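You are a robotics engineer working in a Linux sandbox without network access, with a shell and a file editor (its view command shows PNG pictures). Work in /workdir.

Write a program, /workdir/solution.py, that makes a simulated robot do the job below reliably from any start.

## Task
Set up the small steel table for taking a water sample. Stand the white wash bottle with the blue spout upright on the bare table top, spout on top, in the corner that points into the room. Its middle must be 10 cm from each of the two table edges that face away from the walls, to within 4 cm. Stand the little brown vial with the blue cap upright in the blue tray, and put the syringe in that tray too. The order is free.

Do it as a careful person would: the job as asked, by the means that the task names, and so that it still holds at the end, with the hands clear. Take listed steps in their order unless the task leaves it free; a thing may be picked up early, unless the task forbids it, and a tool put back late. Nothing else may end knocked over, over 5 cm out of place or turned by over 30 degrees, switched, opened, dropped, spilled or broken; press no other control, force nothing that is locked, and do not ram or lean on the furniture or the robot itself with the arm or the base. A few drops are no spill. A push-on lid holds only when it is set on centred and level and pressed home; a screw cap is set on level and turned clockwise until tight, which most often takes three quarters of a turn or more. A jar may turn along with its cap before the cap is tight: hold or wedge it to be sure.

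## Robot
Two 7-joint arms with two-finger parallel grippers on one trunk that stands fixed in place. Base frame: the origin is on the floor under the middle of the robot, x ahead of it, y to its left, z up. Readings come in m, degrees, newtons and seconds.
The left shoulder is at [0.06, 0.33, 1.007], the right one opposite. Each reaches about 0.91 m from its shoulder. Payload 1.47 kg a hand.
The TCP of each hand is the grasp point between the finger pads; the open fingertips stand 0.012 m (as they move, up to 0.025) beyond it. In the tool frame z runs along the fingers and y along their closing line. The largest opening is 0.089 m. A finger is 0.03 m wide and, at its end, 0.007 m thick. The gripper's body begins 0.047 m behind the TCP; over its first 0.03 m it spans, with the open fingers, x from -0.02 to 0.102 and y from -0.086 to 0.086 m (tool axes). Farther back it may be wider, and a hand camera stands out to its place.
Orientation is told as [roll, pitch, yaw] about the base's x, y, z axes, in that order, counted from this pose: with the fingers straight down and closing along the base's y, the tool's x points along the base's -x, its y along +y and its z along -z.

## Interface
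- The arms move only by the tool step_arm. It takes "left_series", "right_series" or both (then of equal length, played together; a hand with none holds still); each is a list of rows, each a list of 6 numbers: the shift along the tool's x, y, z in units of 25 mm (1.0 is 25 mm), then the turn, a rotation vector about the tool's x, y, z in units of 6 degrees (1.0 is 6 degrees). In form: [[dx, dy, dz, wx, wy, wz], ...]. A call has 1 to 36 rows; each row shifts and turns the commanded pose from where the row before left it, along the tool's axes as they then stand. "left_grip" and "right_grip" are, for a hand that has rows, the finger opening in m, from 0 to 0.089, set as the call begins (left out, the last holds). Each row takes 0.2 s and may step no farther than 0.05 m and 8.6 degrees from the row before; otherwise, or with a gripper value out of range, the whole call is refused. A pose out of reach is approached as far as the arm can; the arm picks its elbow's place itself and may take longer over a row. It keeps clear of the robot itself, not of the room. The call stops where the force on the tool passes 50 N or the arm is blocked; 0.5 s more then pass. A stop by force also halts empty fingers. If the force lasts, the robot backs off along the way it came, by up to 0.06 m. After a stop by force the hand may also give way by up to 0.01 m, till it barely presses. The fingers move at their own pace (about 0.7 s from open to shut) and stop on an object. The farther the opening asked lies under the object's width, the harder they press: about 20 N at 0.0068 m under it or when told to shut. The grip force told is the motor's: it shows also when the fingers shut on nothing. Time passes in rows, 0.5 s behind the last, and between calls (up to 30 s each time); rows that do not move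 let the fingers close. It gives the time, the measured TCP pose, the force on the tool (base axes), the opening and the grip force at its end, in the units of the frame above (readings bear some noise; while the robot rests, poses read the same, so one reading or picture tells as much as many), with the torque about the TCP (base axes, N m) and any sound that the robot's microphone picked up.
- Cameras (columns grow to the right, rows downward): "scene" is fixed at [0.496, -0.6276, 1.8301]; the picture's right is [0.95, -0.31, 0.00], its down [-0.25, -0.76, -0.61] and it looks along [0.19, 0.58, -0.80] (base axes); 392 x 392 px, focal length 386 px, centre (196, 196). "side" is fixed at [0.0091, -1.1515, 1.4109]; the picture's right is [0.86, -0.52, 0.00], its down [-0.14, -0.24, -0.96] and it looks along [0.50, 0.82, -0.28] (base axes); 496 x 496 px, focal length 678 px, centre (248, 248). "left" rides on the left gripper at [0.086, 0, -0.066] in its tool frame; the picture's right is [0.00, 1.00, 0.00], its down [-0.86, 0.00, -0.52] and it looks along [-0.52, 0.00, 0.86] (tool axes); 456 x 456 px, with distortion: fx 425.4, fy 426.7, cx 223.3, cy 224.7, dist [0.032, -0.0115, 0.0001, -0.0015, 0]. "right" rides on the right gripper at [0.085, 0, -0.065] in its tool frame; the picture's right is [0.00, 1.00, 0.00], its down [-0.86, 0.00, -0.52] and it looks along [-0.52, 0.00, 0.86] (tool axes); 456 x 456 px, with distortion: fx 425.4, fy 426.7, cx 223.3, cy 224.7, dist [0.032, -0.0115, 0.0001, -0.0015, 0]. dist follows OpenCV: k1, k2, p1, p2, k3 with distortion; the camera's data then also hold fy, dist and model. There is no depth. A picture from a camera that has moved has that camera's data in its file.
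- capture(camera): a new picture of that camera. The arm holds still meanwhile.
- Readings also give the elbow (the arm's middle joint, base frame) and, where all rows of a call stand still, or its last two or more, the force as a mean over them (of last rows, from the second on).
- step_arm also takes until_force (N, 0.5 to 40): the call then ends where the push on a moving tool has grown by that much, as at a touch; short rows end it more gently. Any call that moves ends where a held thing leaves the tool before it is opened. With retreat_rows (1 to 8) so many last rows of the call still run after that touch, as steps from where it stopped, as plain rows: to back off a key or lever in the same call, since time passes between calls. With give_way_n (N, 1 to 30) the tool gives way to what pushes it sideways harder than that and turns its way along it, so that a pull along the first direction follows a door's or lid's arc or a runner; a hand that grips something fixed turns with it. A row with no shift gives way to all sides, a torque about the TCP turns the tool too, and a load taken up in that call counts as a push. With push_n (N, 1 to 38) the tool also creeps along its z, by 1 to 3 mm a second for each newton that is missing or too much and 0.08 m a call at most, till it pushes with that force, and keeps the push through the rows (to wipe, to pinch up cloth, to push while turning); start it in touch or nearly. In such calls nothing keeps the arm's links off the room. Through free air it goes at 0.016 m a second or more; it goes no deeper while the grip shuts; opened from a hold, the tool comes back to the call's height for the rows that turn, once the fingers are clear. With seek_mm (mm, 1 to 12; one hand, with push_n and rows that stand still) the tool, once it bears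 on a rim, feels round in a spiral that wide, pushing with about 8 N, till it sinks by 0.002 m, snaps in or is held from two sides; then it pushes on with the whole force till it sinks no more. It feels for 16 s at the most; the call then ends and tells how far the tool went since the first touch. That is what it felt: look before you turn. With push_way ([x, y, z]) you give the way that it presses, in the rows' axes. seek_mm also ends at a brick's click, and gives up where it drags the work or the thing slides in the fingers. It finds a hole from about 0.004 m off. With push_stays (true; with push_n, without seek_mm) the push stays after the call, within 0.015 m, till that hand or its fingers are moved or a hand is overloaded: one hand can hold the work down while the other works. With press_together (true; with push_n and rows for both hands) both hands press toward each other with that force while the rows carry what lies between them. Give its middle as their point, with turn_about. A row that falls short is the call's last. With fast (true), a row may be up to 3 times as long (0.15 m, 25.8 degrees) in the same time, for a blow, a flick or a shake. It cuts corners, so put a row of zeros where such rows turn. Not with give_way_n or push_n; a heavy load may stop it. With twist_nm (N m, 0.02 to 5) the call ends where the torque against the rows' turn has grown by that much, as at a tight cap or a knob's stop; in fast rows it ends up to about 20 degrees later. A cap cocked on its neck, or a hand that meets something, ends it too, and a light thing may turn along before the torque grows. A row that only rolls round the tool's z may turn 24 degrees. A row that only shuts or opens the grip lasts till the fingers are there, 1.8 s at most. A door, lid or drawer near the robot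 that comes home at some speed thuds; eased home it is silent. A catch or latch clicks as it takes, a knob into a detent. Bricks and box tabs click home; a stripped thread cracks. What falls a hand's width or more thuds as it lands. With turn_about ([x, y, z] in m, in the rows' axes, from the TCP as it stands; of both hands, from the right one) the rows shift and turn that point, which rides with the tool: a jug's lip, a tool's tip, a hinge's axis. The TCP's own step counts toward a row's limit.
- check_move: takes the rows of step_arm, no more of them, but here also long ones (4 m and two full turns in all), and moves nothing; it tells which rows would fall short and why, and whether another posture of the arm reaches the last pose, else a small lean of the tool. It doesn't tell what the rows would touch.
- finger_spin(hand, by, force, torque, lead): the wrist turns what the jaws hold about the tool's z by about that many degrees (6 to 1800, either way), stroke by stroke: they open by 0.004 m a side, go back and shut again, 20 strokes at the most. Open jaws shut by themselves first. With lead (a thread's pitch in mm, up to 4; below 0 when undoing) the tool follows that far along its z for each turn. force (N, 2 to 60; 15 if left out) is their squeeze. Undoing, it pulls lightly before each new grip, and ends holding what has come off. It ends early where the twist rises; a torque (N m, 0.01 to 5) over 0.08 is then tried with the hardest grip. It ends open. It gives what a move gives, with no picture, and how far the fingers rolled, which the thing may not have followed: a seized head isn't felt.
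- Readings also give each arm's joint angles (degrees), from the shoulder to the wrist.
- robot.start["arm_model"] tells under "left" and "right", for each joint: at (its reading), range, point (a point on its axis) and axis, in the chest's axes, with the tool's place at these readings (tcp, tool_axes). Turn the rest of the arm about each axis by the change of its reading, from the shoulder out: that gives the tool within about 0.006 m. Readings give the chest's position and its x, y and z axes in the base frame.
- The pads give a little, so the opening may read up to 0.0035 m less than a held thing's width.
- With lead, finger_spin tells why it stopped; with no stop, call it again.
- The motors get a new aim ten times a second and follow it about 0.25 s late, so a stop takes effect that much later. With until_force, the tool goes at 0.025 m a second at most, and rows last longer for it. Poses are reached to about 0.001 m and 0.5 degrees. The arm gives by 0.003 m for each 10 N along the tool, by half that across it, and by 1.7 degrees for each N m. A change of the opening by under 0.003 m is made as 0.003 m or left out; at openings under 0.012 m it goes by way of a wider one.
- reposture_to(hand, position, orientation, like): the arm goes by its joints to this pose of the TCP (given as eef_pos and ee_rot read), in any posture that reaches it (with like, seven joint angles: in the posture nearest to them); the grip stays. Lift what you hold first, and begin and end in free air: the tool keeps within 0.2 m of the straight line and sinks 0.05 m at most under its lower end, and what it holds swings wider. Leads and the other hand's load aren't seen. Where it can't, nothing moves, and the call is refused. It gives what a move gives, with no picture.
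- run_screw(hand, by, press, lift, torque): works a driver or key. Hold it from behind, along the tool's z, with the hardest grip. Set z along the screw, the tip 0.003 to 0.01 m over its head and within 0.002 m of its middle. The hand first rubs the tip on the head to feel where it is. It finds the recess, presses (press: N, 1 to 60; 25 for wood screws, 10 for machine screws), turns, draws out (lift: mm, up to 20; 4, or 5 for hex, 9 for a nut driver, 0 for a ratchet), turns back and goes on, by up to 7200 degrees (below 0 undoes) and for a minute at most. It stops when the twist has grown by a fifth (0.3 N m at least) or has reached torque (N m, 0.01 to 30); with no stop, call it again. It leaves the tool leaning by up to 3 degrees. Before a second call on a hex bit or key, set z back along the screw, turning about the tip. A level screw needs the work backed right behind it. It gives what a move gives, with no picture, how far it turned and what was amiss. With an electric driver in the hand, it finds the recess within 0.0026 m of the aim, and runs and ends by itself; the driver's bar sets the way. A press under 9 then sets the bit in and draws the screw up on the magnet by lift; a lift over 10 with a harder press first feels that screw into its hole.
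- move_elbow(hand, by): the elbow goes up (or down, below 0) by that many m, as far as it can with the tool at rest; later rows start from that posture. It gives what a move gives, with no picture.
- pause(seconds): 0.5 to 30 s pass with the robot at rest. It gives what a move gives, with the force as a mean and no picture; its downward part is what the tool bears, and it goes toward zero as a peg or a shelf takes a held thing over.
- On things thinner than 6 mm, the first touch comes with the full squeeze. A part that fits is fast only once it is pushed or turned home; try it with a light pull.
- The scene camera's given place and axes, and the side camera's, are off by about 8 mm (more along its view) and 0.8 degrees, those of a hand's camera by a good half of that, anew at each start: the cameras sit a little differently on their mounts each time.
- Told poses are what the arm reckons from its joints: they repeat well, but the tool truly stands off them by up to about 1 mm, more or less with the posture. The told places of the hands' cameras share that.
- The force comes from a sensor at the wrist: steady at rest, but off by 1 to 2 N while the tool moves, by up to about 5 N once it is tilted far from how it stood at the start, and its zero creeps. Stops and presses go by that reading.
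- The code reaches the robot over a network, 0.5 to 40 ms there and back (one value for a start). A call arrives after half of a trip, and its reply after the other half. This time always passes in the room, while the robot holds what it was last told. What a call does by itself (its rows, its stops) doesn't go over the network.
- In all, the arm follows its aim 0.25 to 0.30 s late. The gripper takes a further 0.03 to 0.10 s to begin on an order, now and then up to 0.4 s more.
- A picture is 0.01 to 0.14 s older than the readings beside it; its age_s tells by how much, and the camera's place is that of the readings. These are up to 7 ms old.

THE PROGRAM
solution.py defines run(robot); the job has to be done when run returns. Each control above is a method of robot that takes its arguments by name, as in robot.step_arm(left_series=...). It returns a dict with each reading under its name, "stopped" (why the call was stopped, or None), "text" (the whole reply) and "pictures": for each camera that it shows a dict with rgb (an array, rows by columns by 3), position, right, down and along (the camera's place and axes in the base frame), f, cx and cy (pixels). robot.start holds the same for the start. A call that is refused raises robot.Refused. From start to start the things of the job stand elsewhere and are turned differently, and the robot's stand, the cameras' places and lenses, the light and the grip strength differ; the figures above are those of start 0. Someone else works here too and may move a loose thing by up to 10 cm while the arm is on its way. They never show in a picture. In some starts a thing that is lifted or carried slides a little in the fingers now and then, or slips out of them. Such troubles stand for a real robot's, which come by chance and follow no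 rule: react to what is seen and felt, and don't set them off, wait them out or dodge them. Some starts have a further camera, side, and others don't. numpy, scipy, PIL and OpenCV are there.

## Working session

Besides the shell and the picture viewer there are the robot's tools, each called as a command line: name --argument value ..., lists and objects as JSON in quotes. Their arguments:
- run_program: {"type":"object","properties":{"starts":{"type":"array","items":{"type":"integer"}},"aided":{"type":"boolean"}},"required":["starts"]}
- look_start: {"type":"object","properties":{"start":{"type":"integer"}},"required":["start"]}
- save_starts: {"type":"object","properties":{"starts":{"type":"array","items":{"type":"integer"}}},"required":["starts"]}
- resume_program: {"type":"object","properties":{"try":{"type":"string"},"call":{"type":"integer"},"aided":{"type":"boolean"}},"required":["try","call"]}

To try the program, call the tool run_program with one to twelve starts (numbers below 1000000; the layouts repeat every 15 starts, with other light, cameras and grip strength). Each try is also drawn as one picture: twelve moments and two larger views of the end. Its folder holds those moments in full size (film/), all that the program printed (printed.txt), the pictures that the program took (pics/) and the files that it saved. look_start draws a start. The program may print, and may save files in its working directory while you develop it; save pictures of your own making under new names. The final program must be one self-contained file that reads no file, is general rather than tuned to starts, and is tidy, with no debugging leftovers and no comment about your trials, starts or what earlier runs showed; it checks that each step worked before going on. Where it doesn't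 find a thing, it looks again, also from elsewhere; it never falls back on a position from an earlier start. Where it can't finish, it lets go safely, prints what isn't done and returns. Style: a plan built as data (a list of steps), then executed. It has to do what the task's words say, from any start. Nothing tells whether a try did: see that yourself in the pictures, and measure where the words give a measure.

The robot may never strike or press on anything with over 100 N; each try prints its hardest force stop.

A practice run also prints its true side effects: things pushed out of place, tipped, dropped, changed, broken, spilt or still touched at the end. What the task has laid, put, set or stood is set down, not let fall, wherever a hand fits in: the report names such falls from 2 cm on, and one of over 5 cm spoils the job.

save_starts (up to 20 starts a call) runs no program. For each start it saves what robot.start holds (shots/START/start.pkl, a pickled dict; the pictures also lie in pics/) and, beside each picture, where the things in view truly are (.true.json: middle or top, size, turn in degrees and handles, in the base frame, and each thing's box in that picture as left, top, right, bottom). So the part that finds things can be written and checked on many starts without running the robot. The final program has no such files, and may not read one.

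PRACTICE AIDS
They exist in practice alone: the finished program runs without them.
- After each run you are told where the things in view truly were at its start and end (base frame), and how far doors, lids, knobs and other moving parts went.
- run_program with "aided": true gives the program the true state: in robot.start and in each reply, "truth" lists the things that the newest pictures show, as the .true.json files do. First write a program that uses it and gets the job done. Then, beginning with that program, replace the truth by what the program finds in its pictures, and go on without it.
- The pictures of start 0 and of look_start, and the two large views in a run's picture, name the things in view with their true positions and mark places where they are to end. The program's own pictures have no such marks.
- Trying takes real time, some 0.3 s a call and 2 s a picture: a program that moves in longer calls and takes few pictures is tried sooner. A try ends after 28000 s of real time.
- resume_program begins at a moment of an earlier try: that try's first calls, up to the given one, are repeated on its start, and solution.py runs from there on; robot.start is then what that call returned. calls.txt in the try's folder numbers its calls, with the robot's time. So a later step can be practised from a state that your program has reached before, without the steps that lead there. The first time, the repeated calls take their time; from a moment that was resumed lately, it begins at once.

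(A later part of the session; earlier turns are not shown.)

```bash
cd /workdir && cat src/c_arm.py src/e_plan.py
```

```text
# ------------------------------------------------------------------------------------------------
# The arms
# ------------------------------------------------------------------------------------------------

WIDE_OPEN = 0.089
FINGERS_DOWN = np.diag([1.0, -1.0, -1.0, 1.0])      # with the hand's camera on the +x side
CAMERA_PLACE = np.array([0.0855, 0.0, -0.0655])
CAMERA_WAY = np.array([-0.5165, 0.0, 0.8563])
WRIST_BACK, WRIST_OFFSET, WRIST_REACH = 0.247, 0.076, 0.642


def tool_turn(bearing, tilt):
    """Fingers down, then tilted to point towards a bearing, the camera on their upper side."""
    return turn(Z, bearing) @ turn(Y, -np.asarray(tilt)) @ FINGERS_DOWN


def fingertip(opening):
    """How far the fingertips stand beyond the TCP; they swing forward as they shut."""
    return np.sqrt(0.055 ** 2 - (opening / 2 - 0.009) ** 2) - 0.030


def finger_balls(opening):
    inner, tip = opening / 2, fingertip(opening)
    knuckle = (0, inner + 0.012, tip - 0.045)
    bend = (0, min(inner + 0.039, 0.076), tip - 0.078)
    finger = np.concatenate([balls_in((-0.015, inner, tip - 0.02), (0.015, inner + 0.007, tip), 0.0035),
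                             balls_in((-0.015, inner, tip - 0.045), (0.015, inner + 0.014, tip - 0.011), 0.007),
                             balls_along(knuckle, bend, 0.011), balls_along(bend, (0, 0.045, -0.08), 0.011)])
    return np.concatenate([finger, finger * [1, -1, 1, 1]])


HAND_BALLS = np.concatenate([
    balls_in((-0.021, -0.052, -0.08), (0.038, 0.052, -0.046), 0.012),       # body
    balls_in((-0.038, -0.052, -0.15), (0.038, 0.052, -0.075), 0.024),
    balls_along((0, 0, -0.16), (0, 0, -0.27), 0.046),                       # wrist
    balls_in((-0.06, -0.022, -0.123), (-0.03, 0.022, -0.077), 0.012),       # block on the back
    balls_along((0.04, 0, -0.122), (0.08, 0, -0.095), 0.01),                # camera and its stalk
    [(0.092, 0, -0.082, 0.026)]])


def hand_balls(opening):
    return np.concatenate([finger_balls(opening), HAND_BALLS])


class Arm:
    """One arm's kinematics. Joint angles come in rows: (n, 7)."""

    def __init__(self, name, start):
        model = start["arm_model"][name]
        chest = shift(start["chest position"])
        chest[:3, :3] = np.transpose(start["chest axes"])
        self.name = name
        self.at = np.array(model["at"])
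        self.low, self.high = np.transpose(model["range"])
        self.axes = np.array(model["axis"]) @ chest[:3, :3].T
        self.axes /= length(self.axes)[:, None]
        self.points = apply(chest, model["point"])
        self.tool = chest @ shift(model["tcp"])
        self.tool[:3, :3] = Rotation.from_matrix(chest[:3, :3] @ np.transpose(model["tool_axes"])).as_matrix()
        self.shoulder = self.points[1]

    def frames(self, joints):
        """The tool's poses, and the joints' axes and points."""
        moved = np.eye(4)
        axes, points = np.empty((2, len(joints), 7, 3))
        for i, (axis, point) in enumerate(zip(self.axes, self.points)):
            swing = turn(axis, joints[:, i] - self.at[i])
            swing[:, :3, 3] = point - swing[:, :3, :3] @ point
            moved = moved @ swing
            axes[:, i] = moved[:, :3, :3] @ axis
            points[:, i] = moved[:, :3, :3] @ point + place(moved)
        return moved @ self.tool, axes, points

    def approach(self, joints, targets, freedom=1.0, damping=1e-5):
        """One least-squares step towards the targets, and how far off they were."""
        tool, axes, points = self.frames(joints)
        jacobian = np.concatenate([np.cross(axes, place(tool)[:, None] - points), axes], -1) * np.c_[freedom]
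        twist = Rotation.from_matrix(targets[:, :3, :3] @ np.swapaxes(tool[:, :3, :3], 1, 2)).as_rotvec()
        error = np.c_[place(targets) - place(tool), twist]
        gram = np.swapaxes(jacobian, 1, 2) @ jacobian + damping * np.eye(6)
        change = np.degrees(jacobian @ np.linalg.solve(gram, error[..., None]))[..., 0] * freedom
        change /= np.maximum(np.abs(change).max(1, keepdims=True) / 25, 1)
        return joints + change, length(error * [1, 1, 1, 0.2, 0.2, 0.2])

    def stretch(self, poses):
        """How far the wrist is from the shoulder."""
        way = poses[..., :3, 2]
        back = place(poses) - WRIST_BACK * way - self.shoulder
        along = (back * way).sum(-1)
        return np.hypot(along, length(back - along[..., None] * way) - WRIST_OFFSET)

    def in_range(self, joints):
        return ((joints > self.low + 3) & (joints < self.high - 3)).all(-1)

    def solve(self, poses, elbow=0.0):
        """Postures for poses with the elbow up, or swung aside by an angle, and which of them are good."""
        bearing = heading(place(poses) - WRIST_BACK * poses[:, :3, 2] - self.shoulder)
        local = turn(Z, -bearing) @ poses
        tilt = np.degrees(np.arctan2(local[:, 0, 2], -local[:, 2, 2]))
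        joints = np.tile([0.0, 0.0, elbow, 90.0, 0.0, 0.0, 0.0], (len(poses), 1))
        joints[:, 0] = bearing * np.sign(self.axes[0, 2]) - elbow
        joints[:, 5] = 90 - tilt
        tool, axes, _ = self.frames(joints)
        rest = np.swapaxes(tool, 1, 2)[:, :3, :3] @ poses[:, :3, :3]
        joints[:, 6] = heading(rest[:, :, 0]) * np.sign((axes[:, 6] * tool[:, :3, 2]).sum(-1))
        for _ in range(16):
            joints, error = self.approach(joints, poses, np.array([1, 1, 0.2, 1, 0.6, 1, 1]), 1e-4)
        return joints, (error < 0.001) & self.in_range(joints)

    def follow(self, joints, path):
        """The postures that the arm takes along a path, or None if it can't follow it smoothly."""
        if self.stretch(path).max() > WRIST_REACH:
            return None
        postures = [np.array(joints, float)[None]]
        for pose in path[:, None]:
            joints = postures[-1]
            for _ in range(3):
                joints, error = self.approach(joints, pose)
            if error[0] > 0.002 or np.abs(joints - postures[-1]).max() > 11 or not self.in_range(joints)[0]:
                return None
            postures.append(joints)
        return np.concatenate(postures[1:])

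    def link_balls(self, joints):
        """Balls that enclose the links from the shoulder to the wrist: centres (n, k, 3) and radii."""
        _, axes, points = self.frames(joints)
        shoulder, upper, elbow, wrist = (points[:, i] for i in (1, 2, 3, 5))
        forearm = axes[:, 4] * np.sign(((wrist - elbow) * axes[:, 4]).sum(-1, keepdims=True))
        balls = [(shoulder + part * (upper - shoulder), 0.07) for part in (0, 0.25, 0.5, 0.75, 1)]
        balls += [(wrist - back * forearm, 0.056) for back in span(0.15, 0.33, 0.045)]
        for side in (-1, 1):
            balls += [(shoulder + side * 0.05 * axes[:, 1], 0.065), (elbow + side * 0.05 * axes[:, 3], 0.06)]
            balls += [(wrist + side * 0.042 * axes[:, 5] - back * forearm, 0.052) for back in (0, 0.05, 0.1)]
        return np.stack([centre for centre, _ in balls], 1), np.array([radius for _, radius in balls])

    def awkwardness(self, joints):
        """A cost for postures near the joints' ends, full stretch or a wrist that may flip."""
        near_end = np.clip(1 - np.minimum(joints - self.low, self.high - joints) / 25, 0, 1).max(-1)
        stretched = np.clip((self.stretch(self.frames(joints)[0]) - 0.6) / 0.04, 0, None) ** 2
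        straight = np.clip(1 - np.abs(joints[:, 5]) / 25, 0, 1)
        sideways = np.abs(joints[:, 4]) / 60 * (1 + straight)
        return near_end + 0.7 * stretched + straight ** 2 + sideways ** 2 + (joints[:, 6] / 180) ** 2


# ------------------------------------------------------------------------------------------------
# Planning
# ------------------------------------------------------------------------------------------------

COMFORT = 0.025                             # more room than this earns nothing
TRAVEL_HEIGHTS = (0.30, 0.38, 0.48)         # of the empty hand over the table
CARRY_HEIGHTS = (0.015, 0.05, 0.09, 0.11, 0.16, 0.26)       # of the foot of a carried thing
ELBOWS = (0.0, 40.0, -40.0, 75.0, -75.0)
LOOK_BACK = 0.07                            # the hand looks at a thing from this far before its grasp

# grasp: the tool's pose in the thing's frame; opening: of the fingers on the way in and out.
Hold = namedtuple("Hold", "hand name grasp width opening elbow")
Transfer = namedtuple("Transfer", "hold goal cost")
# Spots on which a thing may be set down, what each costs, and whether it is to stand there.
Target = namedtuple("Target", "spots costs upright")


def other_hand(hand):
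    return HANDS[hand == "left"]


def crampedness(room):
    return 2.0 * np.clip(1 - room / COMFORT, 0, None) ** 2


def backed_off(tool, distance=LOOK_BACK):
    """The tool drawn back, half-way between straight up and along its fingers."""
    way = Z - tool[..., :3, 2]
    return shift(distance * way / length(way)[..., None]) @ tool


def stays_clear(room):
    """Whether a move keeps its margins, or at least gets no closer than it begins."""
    return room.min() >= min(room[0] - 0.001, 0)


class Planner:
    """Finds moves that are in reach and clear of everything.

    A route is a list of legs; a leg is a row of tool poses, or of postures for a move by the joints.
    """

    def __init__(self, body, world):
        self.body, self.world = body, world

    def room_to_other_arm(self, hand, centres, radii):
        other = other_hand(hand)
        links, link_radii = self.body.arms[other].link_balls(self.body.joints(other)[None])
        others = np.r_[links[0], apply(self.body.tool(other), [(0.02, 0, -0.04), (0.02, 0, -0.11), (0, 0, -0.2)])]
        gaps = cdist(centres.reshape(-1, 3), others) - np.r_[link_radii, 0.1, 0.1, 0.08] - 0.01
        return (gaps.min(1).reshape(centres.shape[:-1]) - radii).min(-1)

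    def arm_room(self, hand, postures, solids):
        centres, radii = self.body.arms[hand].link_balls(postures)
        return np.minimum(clearance(centres, radii, solids), self.room_to_other_arm(hand, centres, radii))

    def hand_room(self, hand, tools, opening, solids):
        balls = hand_balls(opening)
        centres = apply(tools, balls[:, :3])
        return np.minimum(clearance(centres, balls[:, 3], solids),
                          self.room_to_other_arm(hand, centres[..., ::5, :], balls[::5, 3]))

    @staticmethod
    def load_room(name, poses, solids):
        balls = SHAPES[name].balls
        return clearance(apply(poses, balls[:, :3]), balls[:, 3], solids)

    def rehearse(self, hand, joints, route, opening, solids, hold=None):
        """The posture in which a route ends, or None if it is out of reach or touches anything."""
        arm = self.body.arms[hand]
        postures = np.array(joints)[None]
        for leg in route:
            more = leg if leg.ndim == 2 else arm.follow(postures[-1], leg)
            if more is None:
                return None
            postures = np.r_[postures, more]
        tools, surfaces = arm.frames(postures)[0], self.world.surfaces()
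        rooms = [self.hand_room(hand, tools, opening, solids), self.hand_room(hand, tools, opening, surfaces) + 0.001,
                 self.arm_room(hand, postures, solids + surfaces)]
        if hold:
            rooms.append(self.load_room(hold.name, tools @ np.linalg.inv(hold.grasp), solids))
        return postures[-1] if all(map(stays_clear, rooms)) else None

    # The empty hand

    def raised(self, hand, tool, height):
        """The tool lifted to a height over the table, and drawn in as far as the reach needs it."""
        arm = self.body.arms[hand]
        tool = shift(max(place(self.world.table)[2] + height - place(tool)[2], 0) * Z) @ tool
        inward = turn(Z, heading(arm.shoulder - place(tool)))[:3, 0]
        options = shift(np.arange(0, 0.4, 0.01)[:, None] * inward) @ tool
        return options[np.argmax(arm.stretch(options) < 0.632)]

    def travel(self, hand, target, opening, solids, elbow=0.0):
        """A route up, across above everything on the table, and down to a pose; also its last posture."""
        arm, start, joints = self.body.arms[hand], self.body.tool(hand), self.body.joints(hand)
        for height, tucked in product(TRAVEL_HEIGHTS, (False, True)):
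            above = self.raised(hand, target, height)
            rise = line(start, self.raised(hand, start, height))
            risen = arm.follow(joints, rise)
            (arrived,), (good,) = arm.solve(above[None], elbow)
            if risen is None or not good:
                continue
            stops = [risen[-1], arrived]
            if tucked:
                stops.insert(1, (risen[-1] + arrived) / 2 + [0, -25, 0, 10, 0, 15, 0])
            across = [np.linspace(a, b, int(np.abs(b - a).max() / 2.5) + 2)[1:] for a, b in zip(stops, stops[1:])]
            tools = arm.frames(np.concatenate(across))[0]
            if not stays_clear(self.hand_room(hand, tools, opening, [AIRSPACE.at(self.world.table, 0.005)])):
                continue
            route = [rise, *across, line(above, target)]
            end = self.rehearse(hand, joints, route, opening, solids)
            if end is not None:
                return route, end
        raise NoWay(f"the {hand} hand has no clear way")

    def best_travel(self, hand, targets, costs, solids):
        """The route for the open hand to the cheapest of the targets that can be reached, and its cost."""
        arm = self.body.arms[hand]
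        near = arm.stretch(targets) < WRIST_REACH - 0.01
        if near.any():
            targets, costs = targets[near], costs[near]
            postures, good = arm.solve(targets)
            room = np.minimum(self.arm_room(hand, postures, solids), self.hand_room(hand, targets, WIDE_OPEN, solids))
            costs = np.where(good & (room > 0), costs + arm.awkwardness(postures) + crampedness(room / 2), np.inf)
            for i in np.argsort(costs)[:min(np.isfinite(costs).sum(), 10)]:
                try:
                    return self.travel(hand, targets[i], WIDE_OPEN, solids)[0], costs[i]
                except NoWay:
                    pass
        return None, np.inf

    def rest_route(self, hand, solids):
        """A route to a pose high by the shoulder, away from the walls and from the other arm's work."""
        arm = self.body.arms[hand]
        bearing, out, up = grid(span(-90, 90, 10), (0.24, 0.3), (0.3, 0.38)).T
        targets = shift(arm.shoulder) @ turn(Z, bearing) @ shift(np.c_[out, 0 * out, up]) @ tool_turn(0, 10)
        other = self.body.arms[other_hand(hand)].shoulder
        lanes = np.concatenate([np.linspace(other, spot, 12) for spot in apply(self.world.table, POSTS * 0.7)])
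        aside = cdist(place(targets)[:, :2], lanes[:, :2]).min(1)
        free = clearance(place(targets)[:, None], 0.2, self.world.fixtures()) + 0.2
        costs = -6 * np.minimum(aside, 0.35) - 12 * np.minimum(free, 0.2) + 0.3 * (bearing / 90) ** 2
        return self.best_travel(hand, targets, costs, solids)[0]

    def view_route(self, hand, spot, distance, solids, slant=0.0, side=0.0):
        """A route to look at a spot, if possible so slanted from straight above and so far from the side."""
        arm = self.body.arms[hand]
        swivel, tilt, far = grid(span(-45, 45, 15), span(21, 81, 10), distance * np.array([1, 1.15, 1.3, 1.6])).T
        tools = tool_turn(heading(spot - arm.shoulder) + swivel, tilt)
        targets = shift(spot) @ tools @ shift(-CAMERA_PLACE - far[:, None] * CAMERA_WAY)
        costs = ((tilt - 31 - slant) / 25) ** 2 + 3 * (far / distance - 1) + ((swivel - side) / 40) ** 2
        return self.best_travel(hand, targets, costs, solids)

    # Taking and setting down

    def grasps(self, name):
        """Ways to take a thing, as (tool poses, width, opening, costs) for each of its grips."""
        shape, pose = SHAPES[name], self.world.things[name]
        ground = self.world.ground([middle(name, pose)])[0]
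        if is_upright(pose):
            around, tilt = grid(np.arange(0, 360, 15), span(-30, 80, 10)).T
            grips, costs = shape.standing_grips, ((tilt - 35) / 60) ** 2
        else:
            roll, pitch, flip = grid(span(-24, 24, 8), span(-60, 60, 10), (0, 1)).T
            around = heading(-pose[2, :3]) + roll + 180 * flip
            tilt = (90 + pitch) * (1 - 2 * flip)
            grips, costs = shape.lying_grips, (pitch / 50) ** 2 + (roll / 14) ** 2
        for (rank, grip), (slack, tight) in product(enumerate(grips), ((0.03, 0.0), (0.018, 0.4))):
            opening = min(grip.width + slack, WIDE_OPEN)
            tools = pose @ shift(grip.along * Z) @ tool_turn(around, tilt) @ shift(-0.007 * Z)
            # The fingers are drawn back till they clear the ground; their pads must still pass the axis.
            balls = np.concatenate([finger_balls(opening), finger_balls(grip.width)])
            lowest = (apply(tools, balls[:, :3])[..., 2] - balls[:, 3]).min(1)
            back = np.maximum(ground + 0.002 - lowest, 0) / np.maximum(-tools[:, 2, 2], 0.1)
            tools = tools @ shift(-back[:, None] * Z)
            sine, cosine = np.abs(np.sin(np.radians(tilt))), np.abs(np.cos(np.radians(tilt)))
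            good = (fingertip(grip.width) - 0.007 - back) * sine + 0.012 * cosine > 0.003
            yield tools[good], grip.width, opening, costs[good] + 0.1 * rank + tight

    def appraise(self, hand, tools, opening, solids):
        """The costs of hand poses at a thing, endless where they can't be taken or left, and the elbows."""
        arm = self.body.arms[hand]
        costs, elbows = np.full(len(tools), np.inf), np.zeros(len(tools))
        both = np.stack([tools, backed_off(tools)])
        keep = np.flatnonzero((arm.stretch(both).max(0) < WRIST_REACH - 0.003) & (tools[:, 2, 2] < 0.05))
        if len(keep):
            room = self.hand_room(hand, both[:, keep], opening, solids).min(0)
            clear = (room > 0) & (self.hand_room(hand, tools[keep], opening, self.world.surfaces()) > 0)
            keep, room = keep[clear], room[clear]
        for elbow in ELBOWS:
            if not len(keep):
                break
            postures, good = arm.solve(tools[keep], elbow)
            links = self.arm_room(hand, postures, solids + self.world.surfaces())
            cost = arm.awkwardness(postures) + crampedness(np.minimum(room, links)) + (elbow / 90) ** 2
            better = good & (links > 0) & (cost < np.minimum(costs[keep], 8))
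            costs[keep[better]], elbows[keep[better]] = cost[better], elbow
            if elbow == 0:
                hemmed_in = good & (links < COMFORT)
                keep, room = keep[hemmed_in], room[hemmed_in]
        return costs, elbows

    def holds(self, name, hand):
        """Workable holds on a thing, as (cost, hold), the cheapest first."""
        others, itself = self.world.obstacles(without=name), self.world.solids_of(name, 0.003)
        inverse = np.linalg.inv(self.world.things[name])
        found = []
        for tools, width, opening, costs in self.grasps(name):
            way_in = np.stack([backed_off(tools, back) for back in (0, 0.02, 0.045)])
            keep = self.hand_room(hand, way_in, opening, itself).min(0) > 0
            tools = tools[keep]
            palm_room = clearance(apply(tools, HAND_BALLS[:, :3]), HAND_BALLS[:, 3], itself)
            more, elbows = self.appraise(hand, tools, opening, others)
            found += [(cost, Hold(hand, name, inverse @ tool, width, opening, elbow))
                      for cost, tool, elbow in zip(costs[keep] + more + crampedness(2 * palm_room), tools, elbows)
                      if np.isfinite(cost)]
        return sorted(found, key=lambda entry: entry[0])

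    def goals(self, hold, target):
        """Workable poses in which to set a held thing down, as (cost, pose), the cheapest first."""
        name, arm = hold.name, self.body.arms[hold.hand]
        solids = self.world.obstacles(without=name)
        index, yaw = grid(range(len(target.spots)), np.arange(0, 360, 15)).T
        spots, costs = target.spots[index.astype(int)], target.costs[index.astype(int)]
        if target.upright:
            poses = standing(spots, yaw)
        else:
            now = self.world.things[name]
            poses = lying(name, spots, yaw) @ turn(Z, -heading(-now[2, :3]))
        tools = poses @ hold.grasp
        # The likeliest poses, with room around them and the fingers pointing away, are examined closely.
        outward = turn(Z, heading(place(tools) - arm.shoulder))
        guess = costs + 8 * (tools[:, :3, 2] * outward[:, :3, 1]).sum(-1) ** 2
        guess += crampedness(clearance(spots[:, None] + 0.04 * Z, 0.05, solids) / 2)
        guess -= 0.3 * (tools[:, :3, 0] * outward[:, :3, 0]).sum(-1)
        keep = np.flatnonzero(arm.stretch(tools) < WRIST_REACH - 0.003)
        keep = keep[np.argsort(guess[keep])[:300]]
        room = self.load_room(name, poses[keep], solids)
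        keep, room = keep[room > 0.004], room[room > 0.004]
        costs = costs[keep] + crampedness(room) + self.appraise(hold.hand, tools[keep], hold.opening, solids)[0]
        return [(costs[i], poses[keep[i]]) for i in np.argsort(costs) if np.isfinite(costs[i])]

    def lifted(self, hold, tools, height):
        """The tools raised or lowered till the foot of the held thing is at a height over the table."""
        balls = SHAPES[hold.name].balls
        foot = apply(tools @ np.linalg.inv(hold.grasp), balls[:, :3])[..., 2].min(-1)
        return shift((place(self.world.table)[2] + height - foot)[..., None] * Z) @ tools

    def keeps_over_table(self, name, poses):
        local = apply(np.linalg.inv(self.world.table), middle(name, poses))
        edge = (TABLE_HALF[:2] - np.abs(local[:, :2])).min(1)
        return edge.min() > min(edge[0], edge[-1], 0.06) - 0.005

    def crossings(self, hold, start, end):
        """Level paths on which the held thing and the hand pass everything, low and direct ones first."""
        solids = self.world.obstacles(without=hold.name)
        ends = np.stack([start, end]) @ np.linalg.inv(hold.grasp)
        across = turn(Z, heading(place(end) - place(start)))[:3, 1]
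        detours = [(0.5, 0.0)] + [(part, side * out) for out in (0.05, 0.1, 0.16) for side in (1, -1)
                                  for part in (0.5, 0.2, 0.8)]
        for wanted, height in product((0.01, 0.0), CARRY_HEIGHTS):
            first, last = self.lifted(hold, np.stack([start, end]), height)
            if place(last)[2] < place(end)[2] + 0.005:
                continue
            found = 0
            for part, out in detours:
                via = shift(out * across) @ blend(first, last, part)
                path = self.lifted(hold, np.concatenate([line(first, via), line(via, last)]), height)
                poses = path @ np.linalg.inv(hold.grasp)
                room = self.load_room(hold.name, poses, solids)
                if (self.keeps_over_table(hold.name, poses) and room.min() >= min(wanted, room[0], room[-1])
                        and stays_clear(self.hand_room(hold.hand, path, hold.width, solids))):
                    yield first, path
                    found += 1
                    if found == 2:
                        break

    def carry(self, hold, start, joints, goal):
        """A route that lifts the held thing, takes it across and lowers it; also its last posture."""
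        solids, end = self.world.obstacles(without=hold.name), goal @ hold.grasp
        for first, path in islice(self.crossings(hold, start, end), 8):
            route = [line(start, first), path, line(path[-1], end)]
            posture = self.rehearse(hold.hand, joints, route, hold.width, solids, hold)
            if posture is not None:
                return route, posture
        raise NoWay(f"the {hold.name} can't be carried there")

    def can_leave(self, hold, release, joints):
        away = backed_off(release)
        route = [line(release, away), line(away, self.raised(hold.hand, away, TRAVEL_HEIGHTS[0]))]
        solids = self.world.obstacles(without=hold.name)
        return self.rehearse(hold.hand, joints, route, hold.opening, solids) is not None

    def works(self, transfer):
        hold = transfer.hold
        grasp = self.world.things[hold.name] @ hold.grasp
        try:
            _, joints = self.travel(hold.hand, backed_off(grasp), hold.opening, self.world.obstacles(), hold.elbow)
            joints = self.rehearse(hold.hand, joints, [line(backed_off(grasp), grasp)], hold.opening,
                                   self.world.obstacles(without=hold.name))
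            if joints is None:
                return False
            _, joints = self.carry(hold, grasp, joints, transfer.goal)
        except NoWay:
            return False
        return self.can_leave(hold, transfer.goal @ hold.grasp, joints)

    def transfers(self, name, target, most_cost=np.inf):
        """Rehearsed ways to take a thing and set it down on the target, the best first."""
        options = []
        for hand in HANDS:
            # Holds that differ only by a turn about a standing thing's axis share their goals.
            kinds = {}
            for cost, hold in self.holds(name, hand):
                lean = hold.grasp[2, :3] if target.upright else hold.grasp[:3, :3]
                kinds.setdefault((lean.round(2) + 0.0).tobytes(), []).append((cost, hold))
            for alike in list(kinds.values())[:24]:
                like = alike[0][1]
                goals = self.goals(like, target)
                for (cost, hold), (goal_cost, goal) in product(alike[:3], goals[:1] + goals[5:30:12]):
                    goal = goal @ turn(Z, heading(like.grasp[:3, 1]) - heading(hold.grasp[:3, 1]))
                    options.append(Transfer(hold, goal, cost + goal_cost))
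        options = sorted((option for option in options if option.cost < most_cost), key=lambda option: option.cost)
        return filter(self.works, options[:10] + options[10:100:4])
```

```bash
cd /workdir && cat src/f_body.py src/g_work.py src/h_worker.py dev/aided_sight.py dev/logtail.py dev/build.sh
```

```text
# ------------------------------------------------------------------------------------------------
# Driving the robot
# ------------------------------------------------------------------------------------------------

ROW_SHIFT, ROW_TURN, MOST_ROWS = 0.025, 6.0, 36


class Body:
    """The robot's controls and its latest readings."""

    def __init__(self, robot):
        self.robot = robot
        self.readings = robot.start
        self.arms = {hand: Arm(hand, robot.start) for hand in HANDS}

    def tool(self, hand):
        pose = shift(self.readings[f"{hand}_eef_pos"])
        attitude = Rotation.from_euler("xyz", self.readings[f"{hand}_ee_rot"], degrees=True)
        pose[:3, :3] = attitude.as_matrix() * [-1, 1, -1]
        return pose

    def joints(self, hand):
        return np.array(self.readings[f"{hand}_joint angles"], float)

    def opening(self, hand):
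        return self.readings[f"{hand}_gripper_width"]

    def call(self, control, **arguments):
        try:
            self.readings = getattr(self.robot, control)(**arguments)
        except self.robot.Refused as refusal:
            raise Setback(f"a move was refused: {refusal}") from refusal

    def step(self, hand, rows, **options):
        """Runs rows, and tells why they were stopped, if they were."""
        self.call("step_arm", **{f"{hand}_series": np.round(rows, 5).tolist()}, **options)
        return self.readings["stopped"]

    def grip(self, hand, opening):
        self.step(hand, np.zeros((1, 6)), **{f"{hand}_grip": float(opening)})

    def follow(self, hand, path, pace=0.04, **options):
        """Moves along a path, by at most the pace (m) a row. Tells why it was stopped, if it was."""
        corners = np.concatenate([self.tool(hand)[None], path])
        effort = [max(length(place(b) - place(a)) / pace, length(turn_between(a, b)) / min(200 * pace + 2, 8), 1e-6)
                  for a, b in zip(corners, corners[1:])]
        done = np.r_[0, np.cumsum(effort)]
        speeds = np.ones(int(np.ceil(done[-1])) + (2 if done[-1] > 3 else 0))
        if done[-1] > 3:
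            speeds[[0, -1]], speeds[[1, -2]] = 1 / 3, 2 / 3
        marks = np.interp(np.cumsum(speeds) / speeds.sum() * done[-1], done, np.arange(len(done)))
        poses = [blend(corners[i], corners[i + 1], mark - i) for mark in marks for i in [min(int(mark), len(path) - 1)]]
        for batch in np.array_split(poses, -(-len(poses) // MOST_ROWS)):
            starts = np.concatenate([self.tool(hand)[None], batch[:-1]])
            rows = [np.r_[place(np.linalg.inv(a) @ b) / ROW_SHIFT, turn_between(a, b) / ROW_TURN]
                    for a, b in zip(starts, batch)]
            stopped = self.step(hand, rows, **options)
            if stopped:
                return stopped
        return None

    def swing(self, hand, postures):
        """Moves by the joints, in pieces short enough to keep to the rehearsed way."""
        pieces = int(np.ceil((np.abs(postures[-1] - self.joints(hand)) / [45, 45, 45, 45, 60, 60, 120]).max()))
        for piece in np.array_split(postures, np.clip(pieces, 1, len(postures))):
            tool = self.arms[hand].frames(piece[-1:])[0][0]
            attitude = Rotation.from_matrix(tool[:3, :3] * [-1, 1, -1]).as_euler("xyz", degrees=True)
            self.call("reposture_to", hand=hand, position=place(tool).tolist(), orientation=attitude.tolist(),
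                      like=piece[-1].tolist())
            if self.readings["stopped"]:
                break
        return self.readings["stopped"]

    def move(self, hand, route, pace=0.04, **options):
        """Follows a route and makes sure that the hand got to the end of each leg."""
        for leg in route:
            if leg.ndim == 2:
                end = self.arms[hand].frames(leg[-1:])[0][0]
                stopped = np.abs(leg[-1] - self.joints(hand)).max() > 1 and self.swing(hand, leg)
            else:
                end = leg[-1]
                stopped = not self.is_at(hand, end, 0.0015, 0.7) and self.follow(hand, leg, pace, **options)
            if stopped or not self.is_at(hand, end, 0.008, 3.0):
                raise Setback(f"the {hand} hand didn't get there: {stopped or 'it fell short'}")

    def is_at(self, hand, pose, within, within_turn):
        tool = self.tool(hand)
        return length(place(tool) - place(pose)) < within and length(turn_between(tool, pose)) < within_turn

    def picture(self, camera):
        return self.robot.capture(camera=camera)["pictures"][camera]


# ------------------------------------------------------------------------------------------------
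# Doing the job
# ------------------------------------------------------------------------------------------------

Step = namedtuple("Step", "name where upright words")

PLAN = [Step("syringe", "tray", False, "the syringe isn't in the tray"),
        Step("vial", "tray", True, "the vial doesn't stand in the tray"),
        Step("bottle", "corner", True, "the wash bottle doesn't stand in the free corner")]

EASY, BEARABLE = 2.5, 5.0       # costs of a transfer


def target_of(world, name, where, upright):
    if where == "tray":
        spots = apply(world.things["tray"], grid(span(-0.12, 0.12, 0.02), span(-0.07, 0.07, 0.0175), [TRAY_FLOOR]))
        return Target(spots, np.zeros(len(spots)), upright)
    if where == "corner":
        offsets = grid((-0.015, 0, 0.015), (-0.015, 0, 0.015), [0])
        return Target(apply(world.table, BOTTLE_SPOT + offsets), 60 * length(offsets), upright)
    spots = apply(world.table, grid(span(-0.27, 0.27, 0.045), span(-0.2, 0.2, 0.04), [0]))
    spots = spots[~world.in_tray(spots, -0.02)]
    in_the_way = length(spots - apply(world.table, [BOTTLE_SPOT])) < 0.11
    return Target(spots, 2 * length(spots - middle(name, world.things[name])) + 1.0 * in_the_way, upright)


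def is_done(world, step):
    pose = world.things.get(step.name)
    if pose is None or (step.upright and not is_upright(pose)):
        return False
    if step.where == "tray":
        return world.in_tray(apply(pose, [0 * Z, SHAPES[step.name].size * Z])).all()
    return np.abs(place(np.linalg.inv(world.table) @ pose) - BOTTLE_SPOT)[:2].max() < 0.025


def two_stage(planner, step, most_cost):
    """A transfer to a free spot on the table, from which the thing can be taken on to its place."""
    world = planner.world
    now = world.things[step.name]
    for upright in ([True, False] if step.upright and not is_upright(now) else [step.upright]):
        for first in islice(planner.transfers(step.name, target_of(world, step.name, "table", upright)), 4):
            world.things[step.name] = first.goal
            where = step.where if upright == step.upright else "table"
            second = next(planner.transfers(step.name, target_of(world, step.name, where, step.upright), most_cost), None)
            world.things[step.name] = now
            if second:
                return first
    return None


def next_transfer(planner, steps):
    """The first step that is easy now, else the least hard one, else one by way of the table."""
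    world = planner.world
    options = []
    for step in steps:
        transfer = next(planner.transfers(step.name, target_of(world, step.name, step.where, step.upright)), None)
        if transfer and transfer.cost < EASY:
            return step, step.where, transfer
        if transfer:
            options.append((step, step.where, transfer))
    options.sort(key=lambda option: option[2].cost)
    if options and options[0][2].cost < BEARABLE:
        return options[0]
    for step in steps:
        transfer = two_stage(planner, step, BEARABLE if options else np.inf)
        if transfer:
            return step, "table", transfer
    if options:
        return options[0]
    raise NoWay("nothing that is left to do can be reached safely")


class Worker:
    """Carries the plan out, step by step, and checks each one."""

    def __init__(self, robot):
        self.body, self.world = Body(robot), World()
        self.planner = Planner(self.body, self.world)
        self.sight = Sight(self.body, self.world)

    def rest(self, hand):
        route = self.planner.rest_route(hand, self.world.obstacles())
        if route:
            self.body.move(hand, route)
        self.body.grip(hand, WIDE_OPEN)

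    def survey(self):
        self.sight.find_table()
        for hand in HANDS:
            self.rest(hand)
        air = self.world.fixtures() + [AIRSPACE.at(self.world.table, 0.0)]
        self.sight.look("scene")
        for hand, xs in (("left", (-0.17,)), ("right", (0.17,))):
            for spot in apply(self.world.table, grid(xs, (-0.12, 0.14), [0])):
                route, _ = self.planner.view_route(hand, spot, 0.48, air)
                if route:
                    self.body.move(hand, route)
                    self.sight.look(hand)
            self.rest(hand)

    def take(self, hold):
        body, world, hand, name = self.body, self.world, hold.hand, hold.name
        planned = world.things[name]

        def check(tolerance):
            self.sight.look(hand, "scene")
            if length(middle(name, world.things[name]) - middle(name, planned)) > tolerance:
                raise Setback(f"the {name} has been moved")

        body.grip(hand, hold.opening)
        route, _ = self.planner.travel(hand, backed_off(planned @ hold.grasp), hold.opening, world.obstacles(), hold.elbow)
        body.move(hand, route[:-1])
        check(0.015)
        body.move(hand, route[-1:], 0.03)
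        check(0.015)
        planned = world.things[name]
        grasp = planned @ hold.grasp
        body.move(hand, [line(body.tool(hand), backed_off(grasp, 0.05))], 0.02)
        body.move(hand, [line(body.tool(hand), grasp)], 0.005, until_force=8.0)
        try:
            check(0.006)
            body.grip(hand, 0.0)
            if abs(body.opening(hand) - hold.width + 0.0015) > 0.004:
                raise Setback(f"the fingers didn't close on the {name}")
        except Setback:
            self.let_go(hold)
            raise

    def let_go(self, hold):
        body, hand = self.body, hold.hand
        body.grip(hand, hold.opening)
        body.move(hand, [line(body.tool(hand), backed_off(body.tool(hand)))], 0.015)

    def deliver(self, hold, goal):
        body, hand = self.body, hold.hand
        route, _ = self.planner.carry(hold, body.tool(hand), body.joints(hand), goal)
        for leg in route[:2]:
            try:
                body.move(hand, [leg], 0.02)
            finally:
                self.sight.look(hand, "scene")
        end = route[2][-1]
        body.move(hand, [line(body.tool(hand), shift(0.015 * Z) @ end)], 0.015)
        body.follow(hand, line(body.tool(hand), shift(-0.008 * Z) @ end), 0.0015, until_force=3.0)
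        print("   touch at", (place(body.tool(hand)) - place(end)).round(4))
        self.sight.look(hand)
        self.let_go(hold)
        self.sight.look(hand, "scene")

    def work(self, plan):
        self.survey()
        for _ in range(8):
            steps = [step for step in plan if not is_done(self.world, step)]
            if not steps:
                break
            step, where, transfer = next_transfer(self.planner, steps)
            hold = transfer.hold
            print("TRANSFER", step.name, where, hold.hand, round(transfer.cost, 2), "tilt",
                  np.degrees(np.arccos(-(self.world.things[step.name] @ hold.grasp)[2, 2])).round())
            try:
                self.take(hold)
                self.deliver(hold, transfer.goal)
            except Setback as setback:
                print("SETBACK", setback)
                self.body.robot.pause(seconds=1.0)
                self.sight.look(hold.hand, "scene")
                self.let_go(hold)
                self.sight.look(hold.hand)
            self.rest(hold.hand)
            self.sight.look("scene")


NAMES={'wash bottle':'bottle','sample vial':'vial','filter syringe':'syringe','blue parts tray':'tray','safety glasses':'glasses'}
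class Sight:
    def __init__(s,body,world): s.body,s.world=body,world; s.last={}
    def take(s,truth):
        W=s.world
        for t in truth:
            n=NAMES.get(t['name'])
            if not n: continue
            c=np.array(t.get('centre',t.get('top')),float); key=(c.round(3).tolist(),t['yaw'],t.get('tilt'))
            if s.last.get(n)!=key: print('      truth',n,*key,t.get('foot_top_z')); s.last[n]=key
            f=np.r_[c[:2],0.85]
            if n=='glasses': W.things[n]=standing(f,t['yaw']+180); continue
            if n=='tray': W.things[n]=standing(f,t['yaw']); continue
            f[2]=W.ground([c])[0]
            if n=='syringe' or t['tilt']>45: W.things[n]=lying(n,f,t['yaw'])
            else: W.things[n]=standing(f,t['yaw'])
    def find_table(s):
        T=s.body.robot.start['truth']
        for cam in ['scene','side',None]:
            t=[t for t in T if t['name']=='service table']
            if t: s.world.table=standing(t[0]['top'],t[0]['yaw']+180); break
            b=[t for t in T if 'flush' in t['name']]
            if b: s.world.table=standing([b[0]['centre'][0]+0.352,b[0]['centre'][1]-0.455,0.85],-45); break
            T=s.body.robot.capture(camera=cam)['truth']
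        s.take(s.body.robot.start['truth'])
    def look(s,*cams):
        for c in cams: s.take(s.body.robot.capture(camera=c)['truth'])
SHAPES['glasses']=Shape([box((-0.08,-0.08,0),(-0.06,0.06,0.045)),box((0.06,-0.08,0),(0.08,0.06,0.045)),box((-0.07,0.05,0),(0.07,0.085,0.045))])
def run(robot):
    Worker(robot).work(PLAN)

# ---- dev logging
import pickle as _pk, traceback as _tb, time as _tm
class _Spy:
    def __init__(s,r): s.r=r; s.start=r.start; s.Refused=r.Refused; s.log=[('start',None,r.start)]; s.n=0; s.state=r.start
    def __getattr__(s,name):
        def f(**kw):
            s.n+=1
            out=getattr(s.r,name)(**kw)
            if name=='capture':
                out=dict(out); out['state']={k:v for k,v in s.state.items() if k not in('pictures','truth','text','arm_model')}; out['call']=s.n
                s.log.append((name,kw,out))
            elif name!='check_move':
                s.state=out
                h=kw.get('hand') or ('left' if 'left_series' in kw else 'right')
                s.log.append((name,{k:v for k,v in kw.items()},{k:v for k,v in out.items() if k not in ('pictures',)}))
                if name=='step_arm' and (h+'_grip' in kw or 'until_force' in kw) or out['stopped']:
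                    print(f"    #{s.n} t{out['time']} {h} {({k:v for k,v in kw.items() if 'series' not in k and k not in ('like','position','orientation')})} w {out[h+'_gripper_width']} g {out[h+'_finger_force']} F {out[h+'_wrist_force']} {out['stopped'] or ''} {out.get('sound','')}")
            return out
        return f
_run=run
def run(robot):
    spy=_Spy(robot); t=_tm.time()
    try: _run(spy)
    except Exception: _tb.print_exc(file=__import__('sys').stdout)
    finally: _pk.dump(spy.log,open('log.pkl','wb'))
    print('\n'*400+'real',round(_tm.time()-t)) if False else print('real',round(_tm.time()-t))
#!/bin/bash
cd /workdir
case $1 in
aided) cat src/a_head.py src/b_models.py src/c_arm.py src/e_plan.py src/f_body.py src/g_work.py src/h_worker.py dev/aided_sight.py dev/logtail.py > solution.py;;
dev) cat src/*.py dev/logtail.py > solution.py;;
final) cat src/*.py > solution.py;;
esac
python3 -m py_compile solution.py
```

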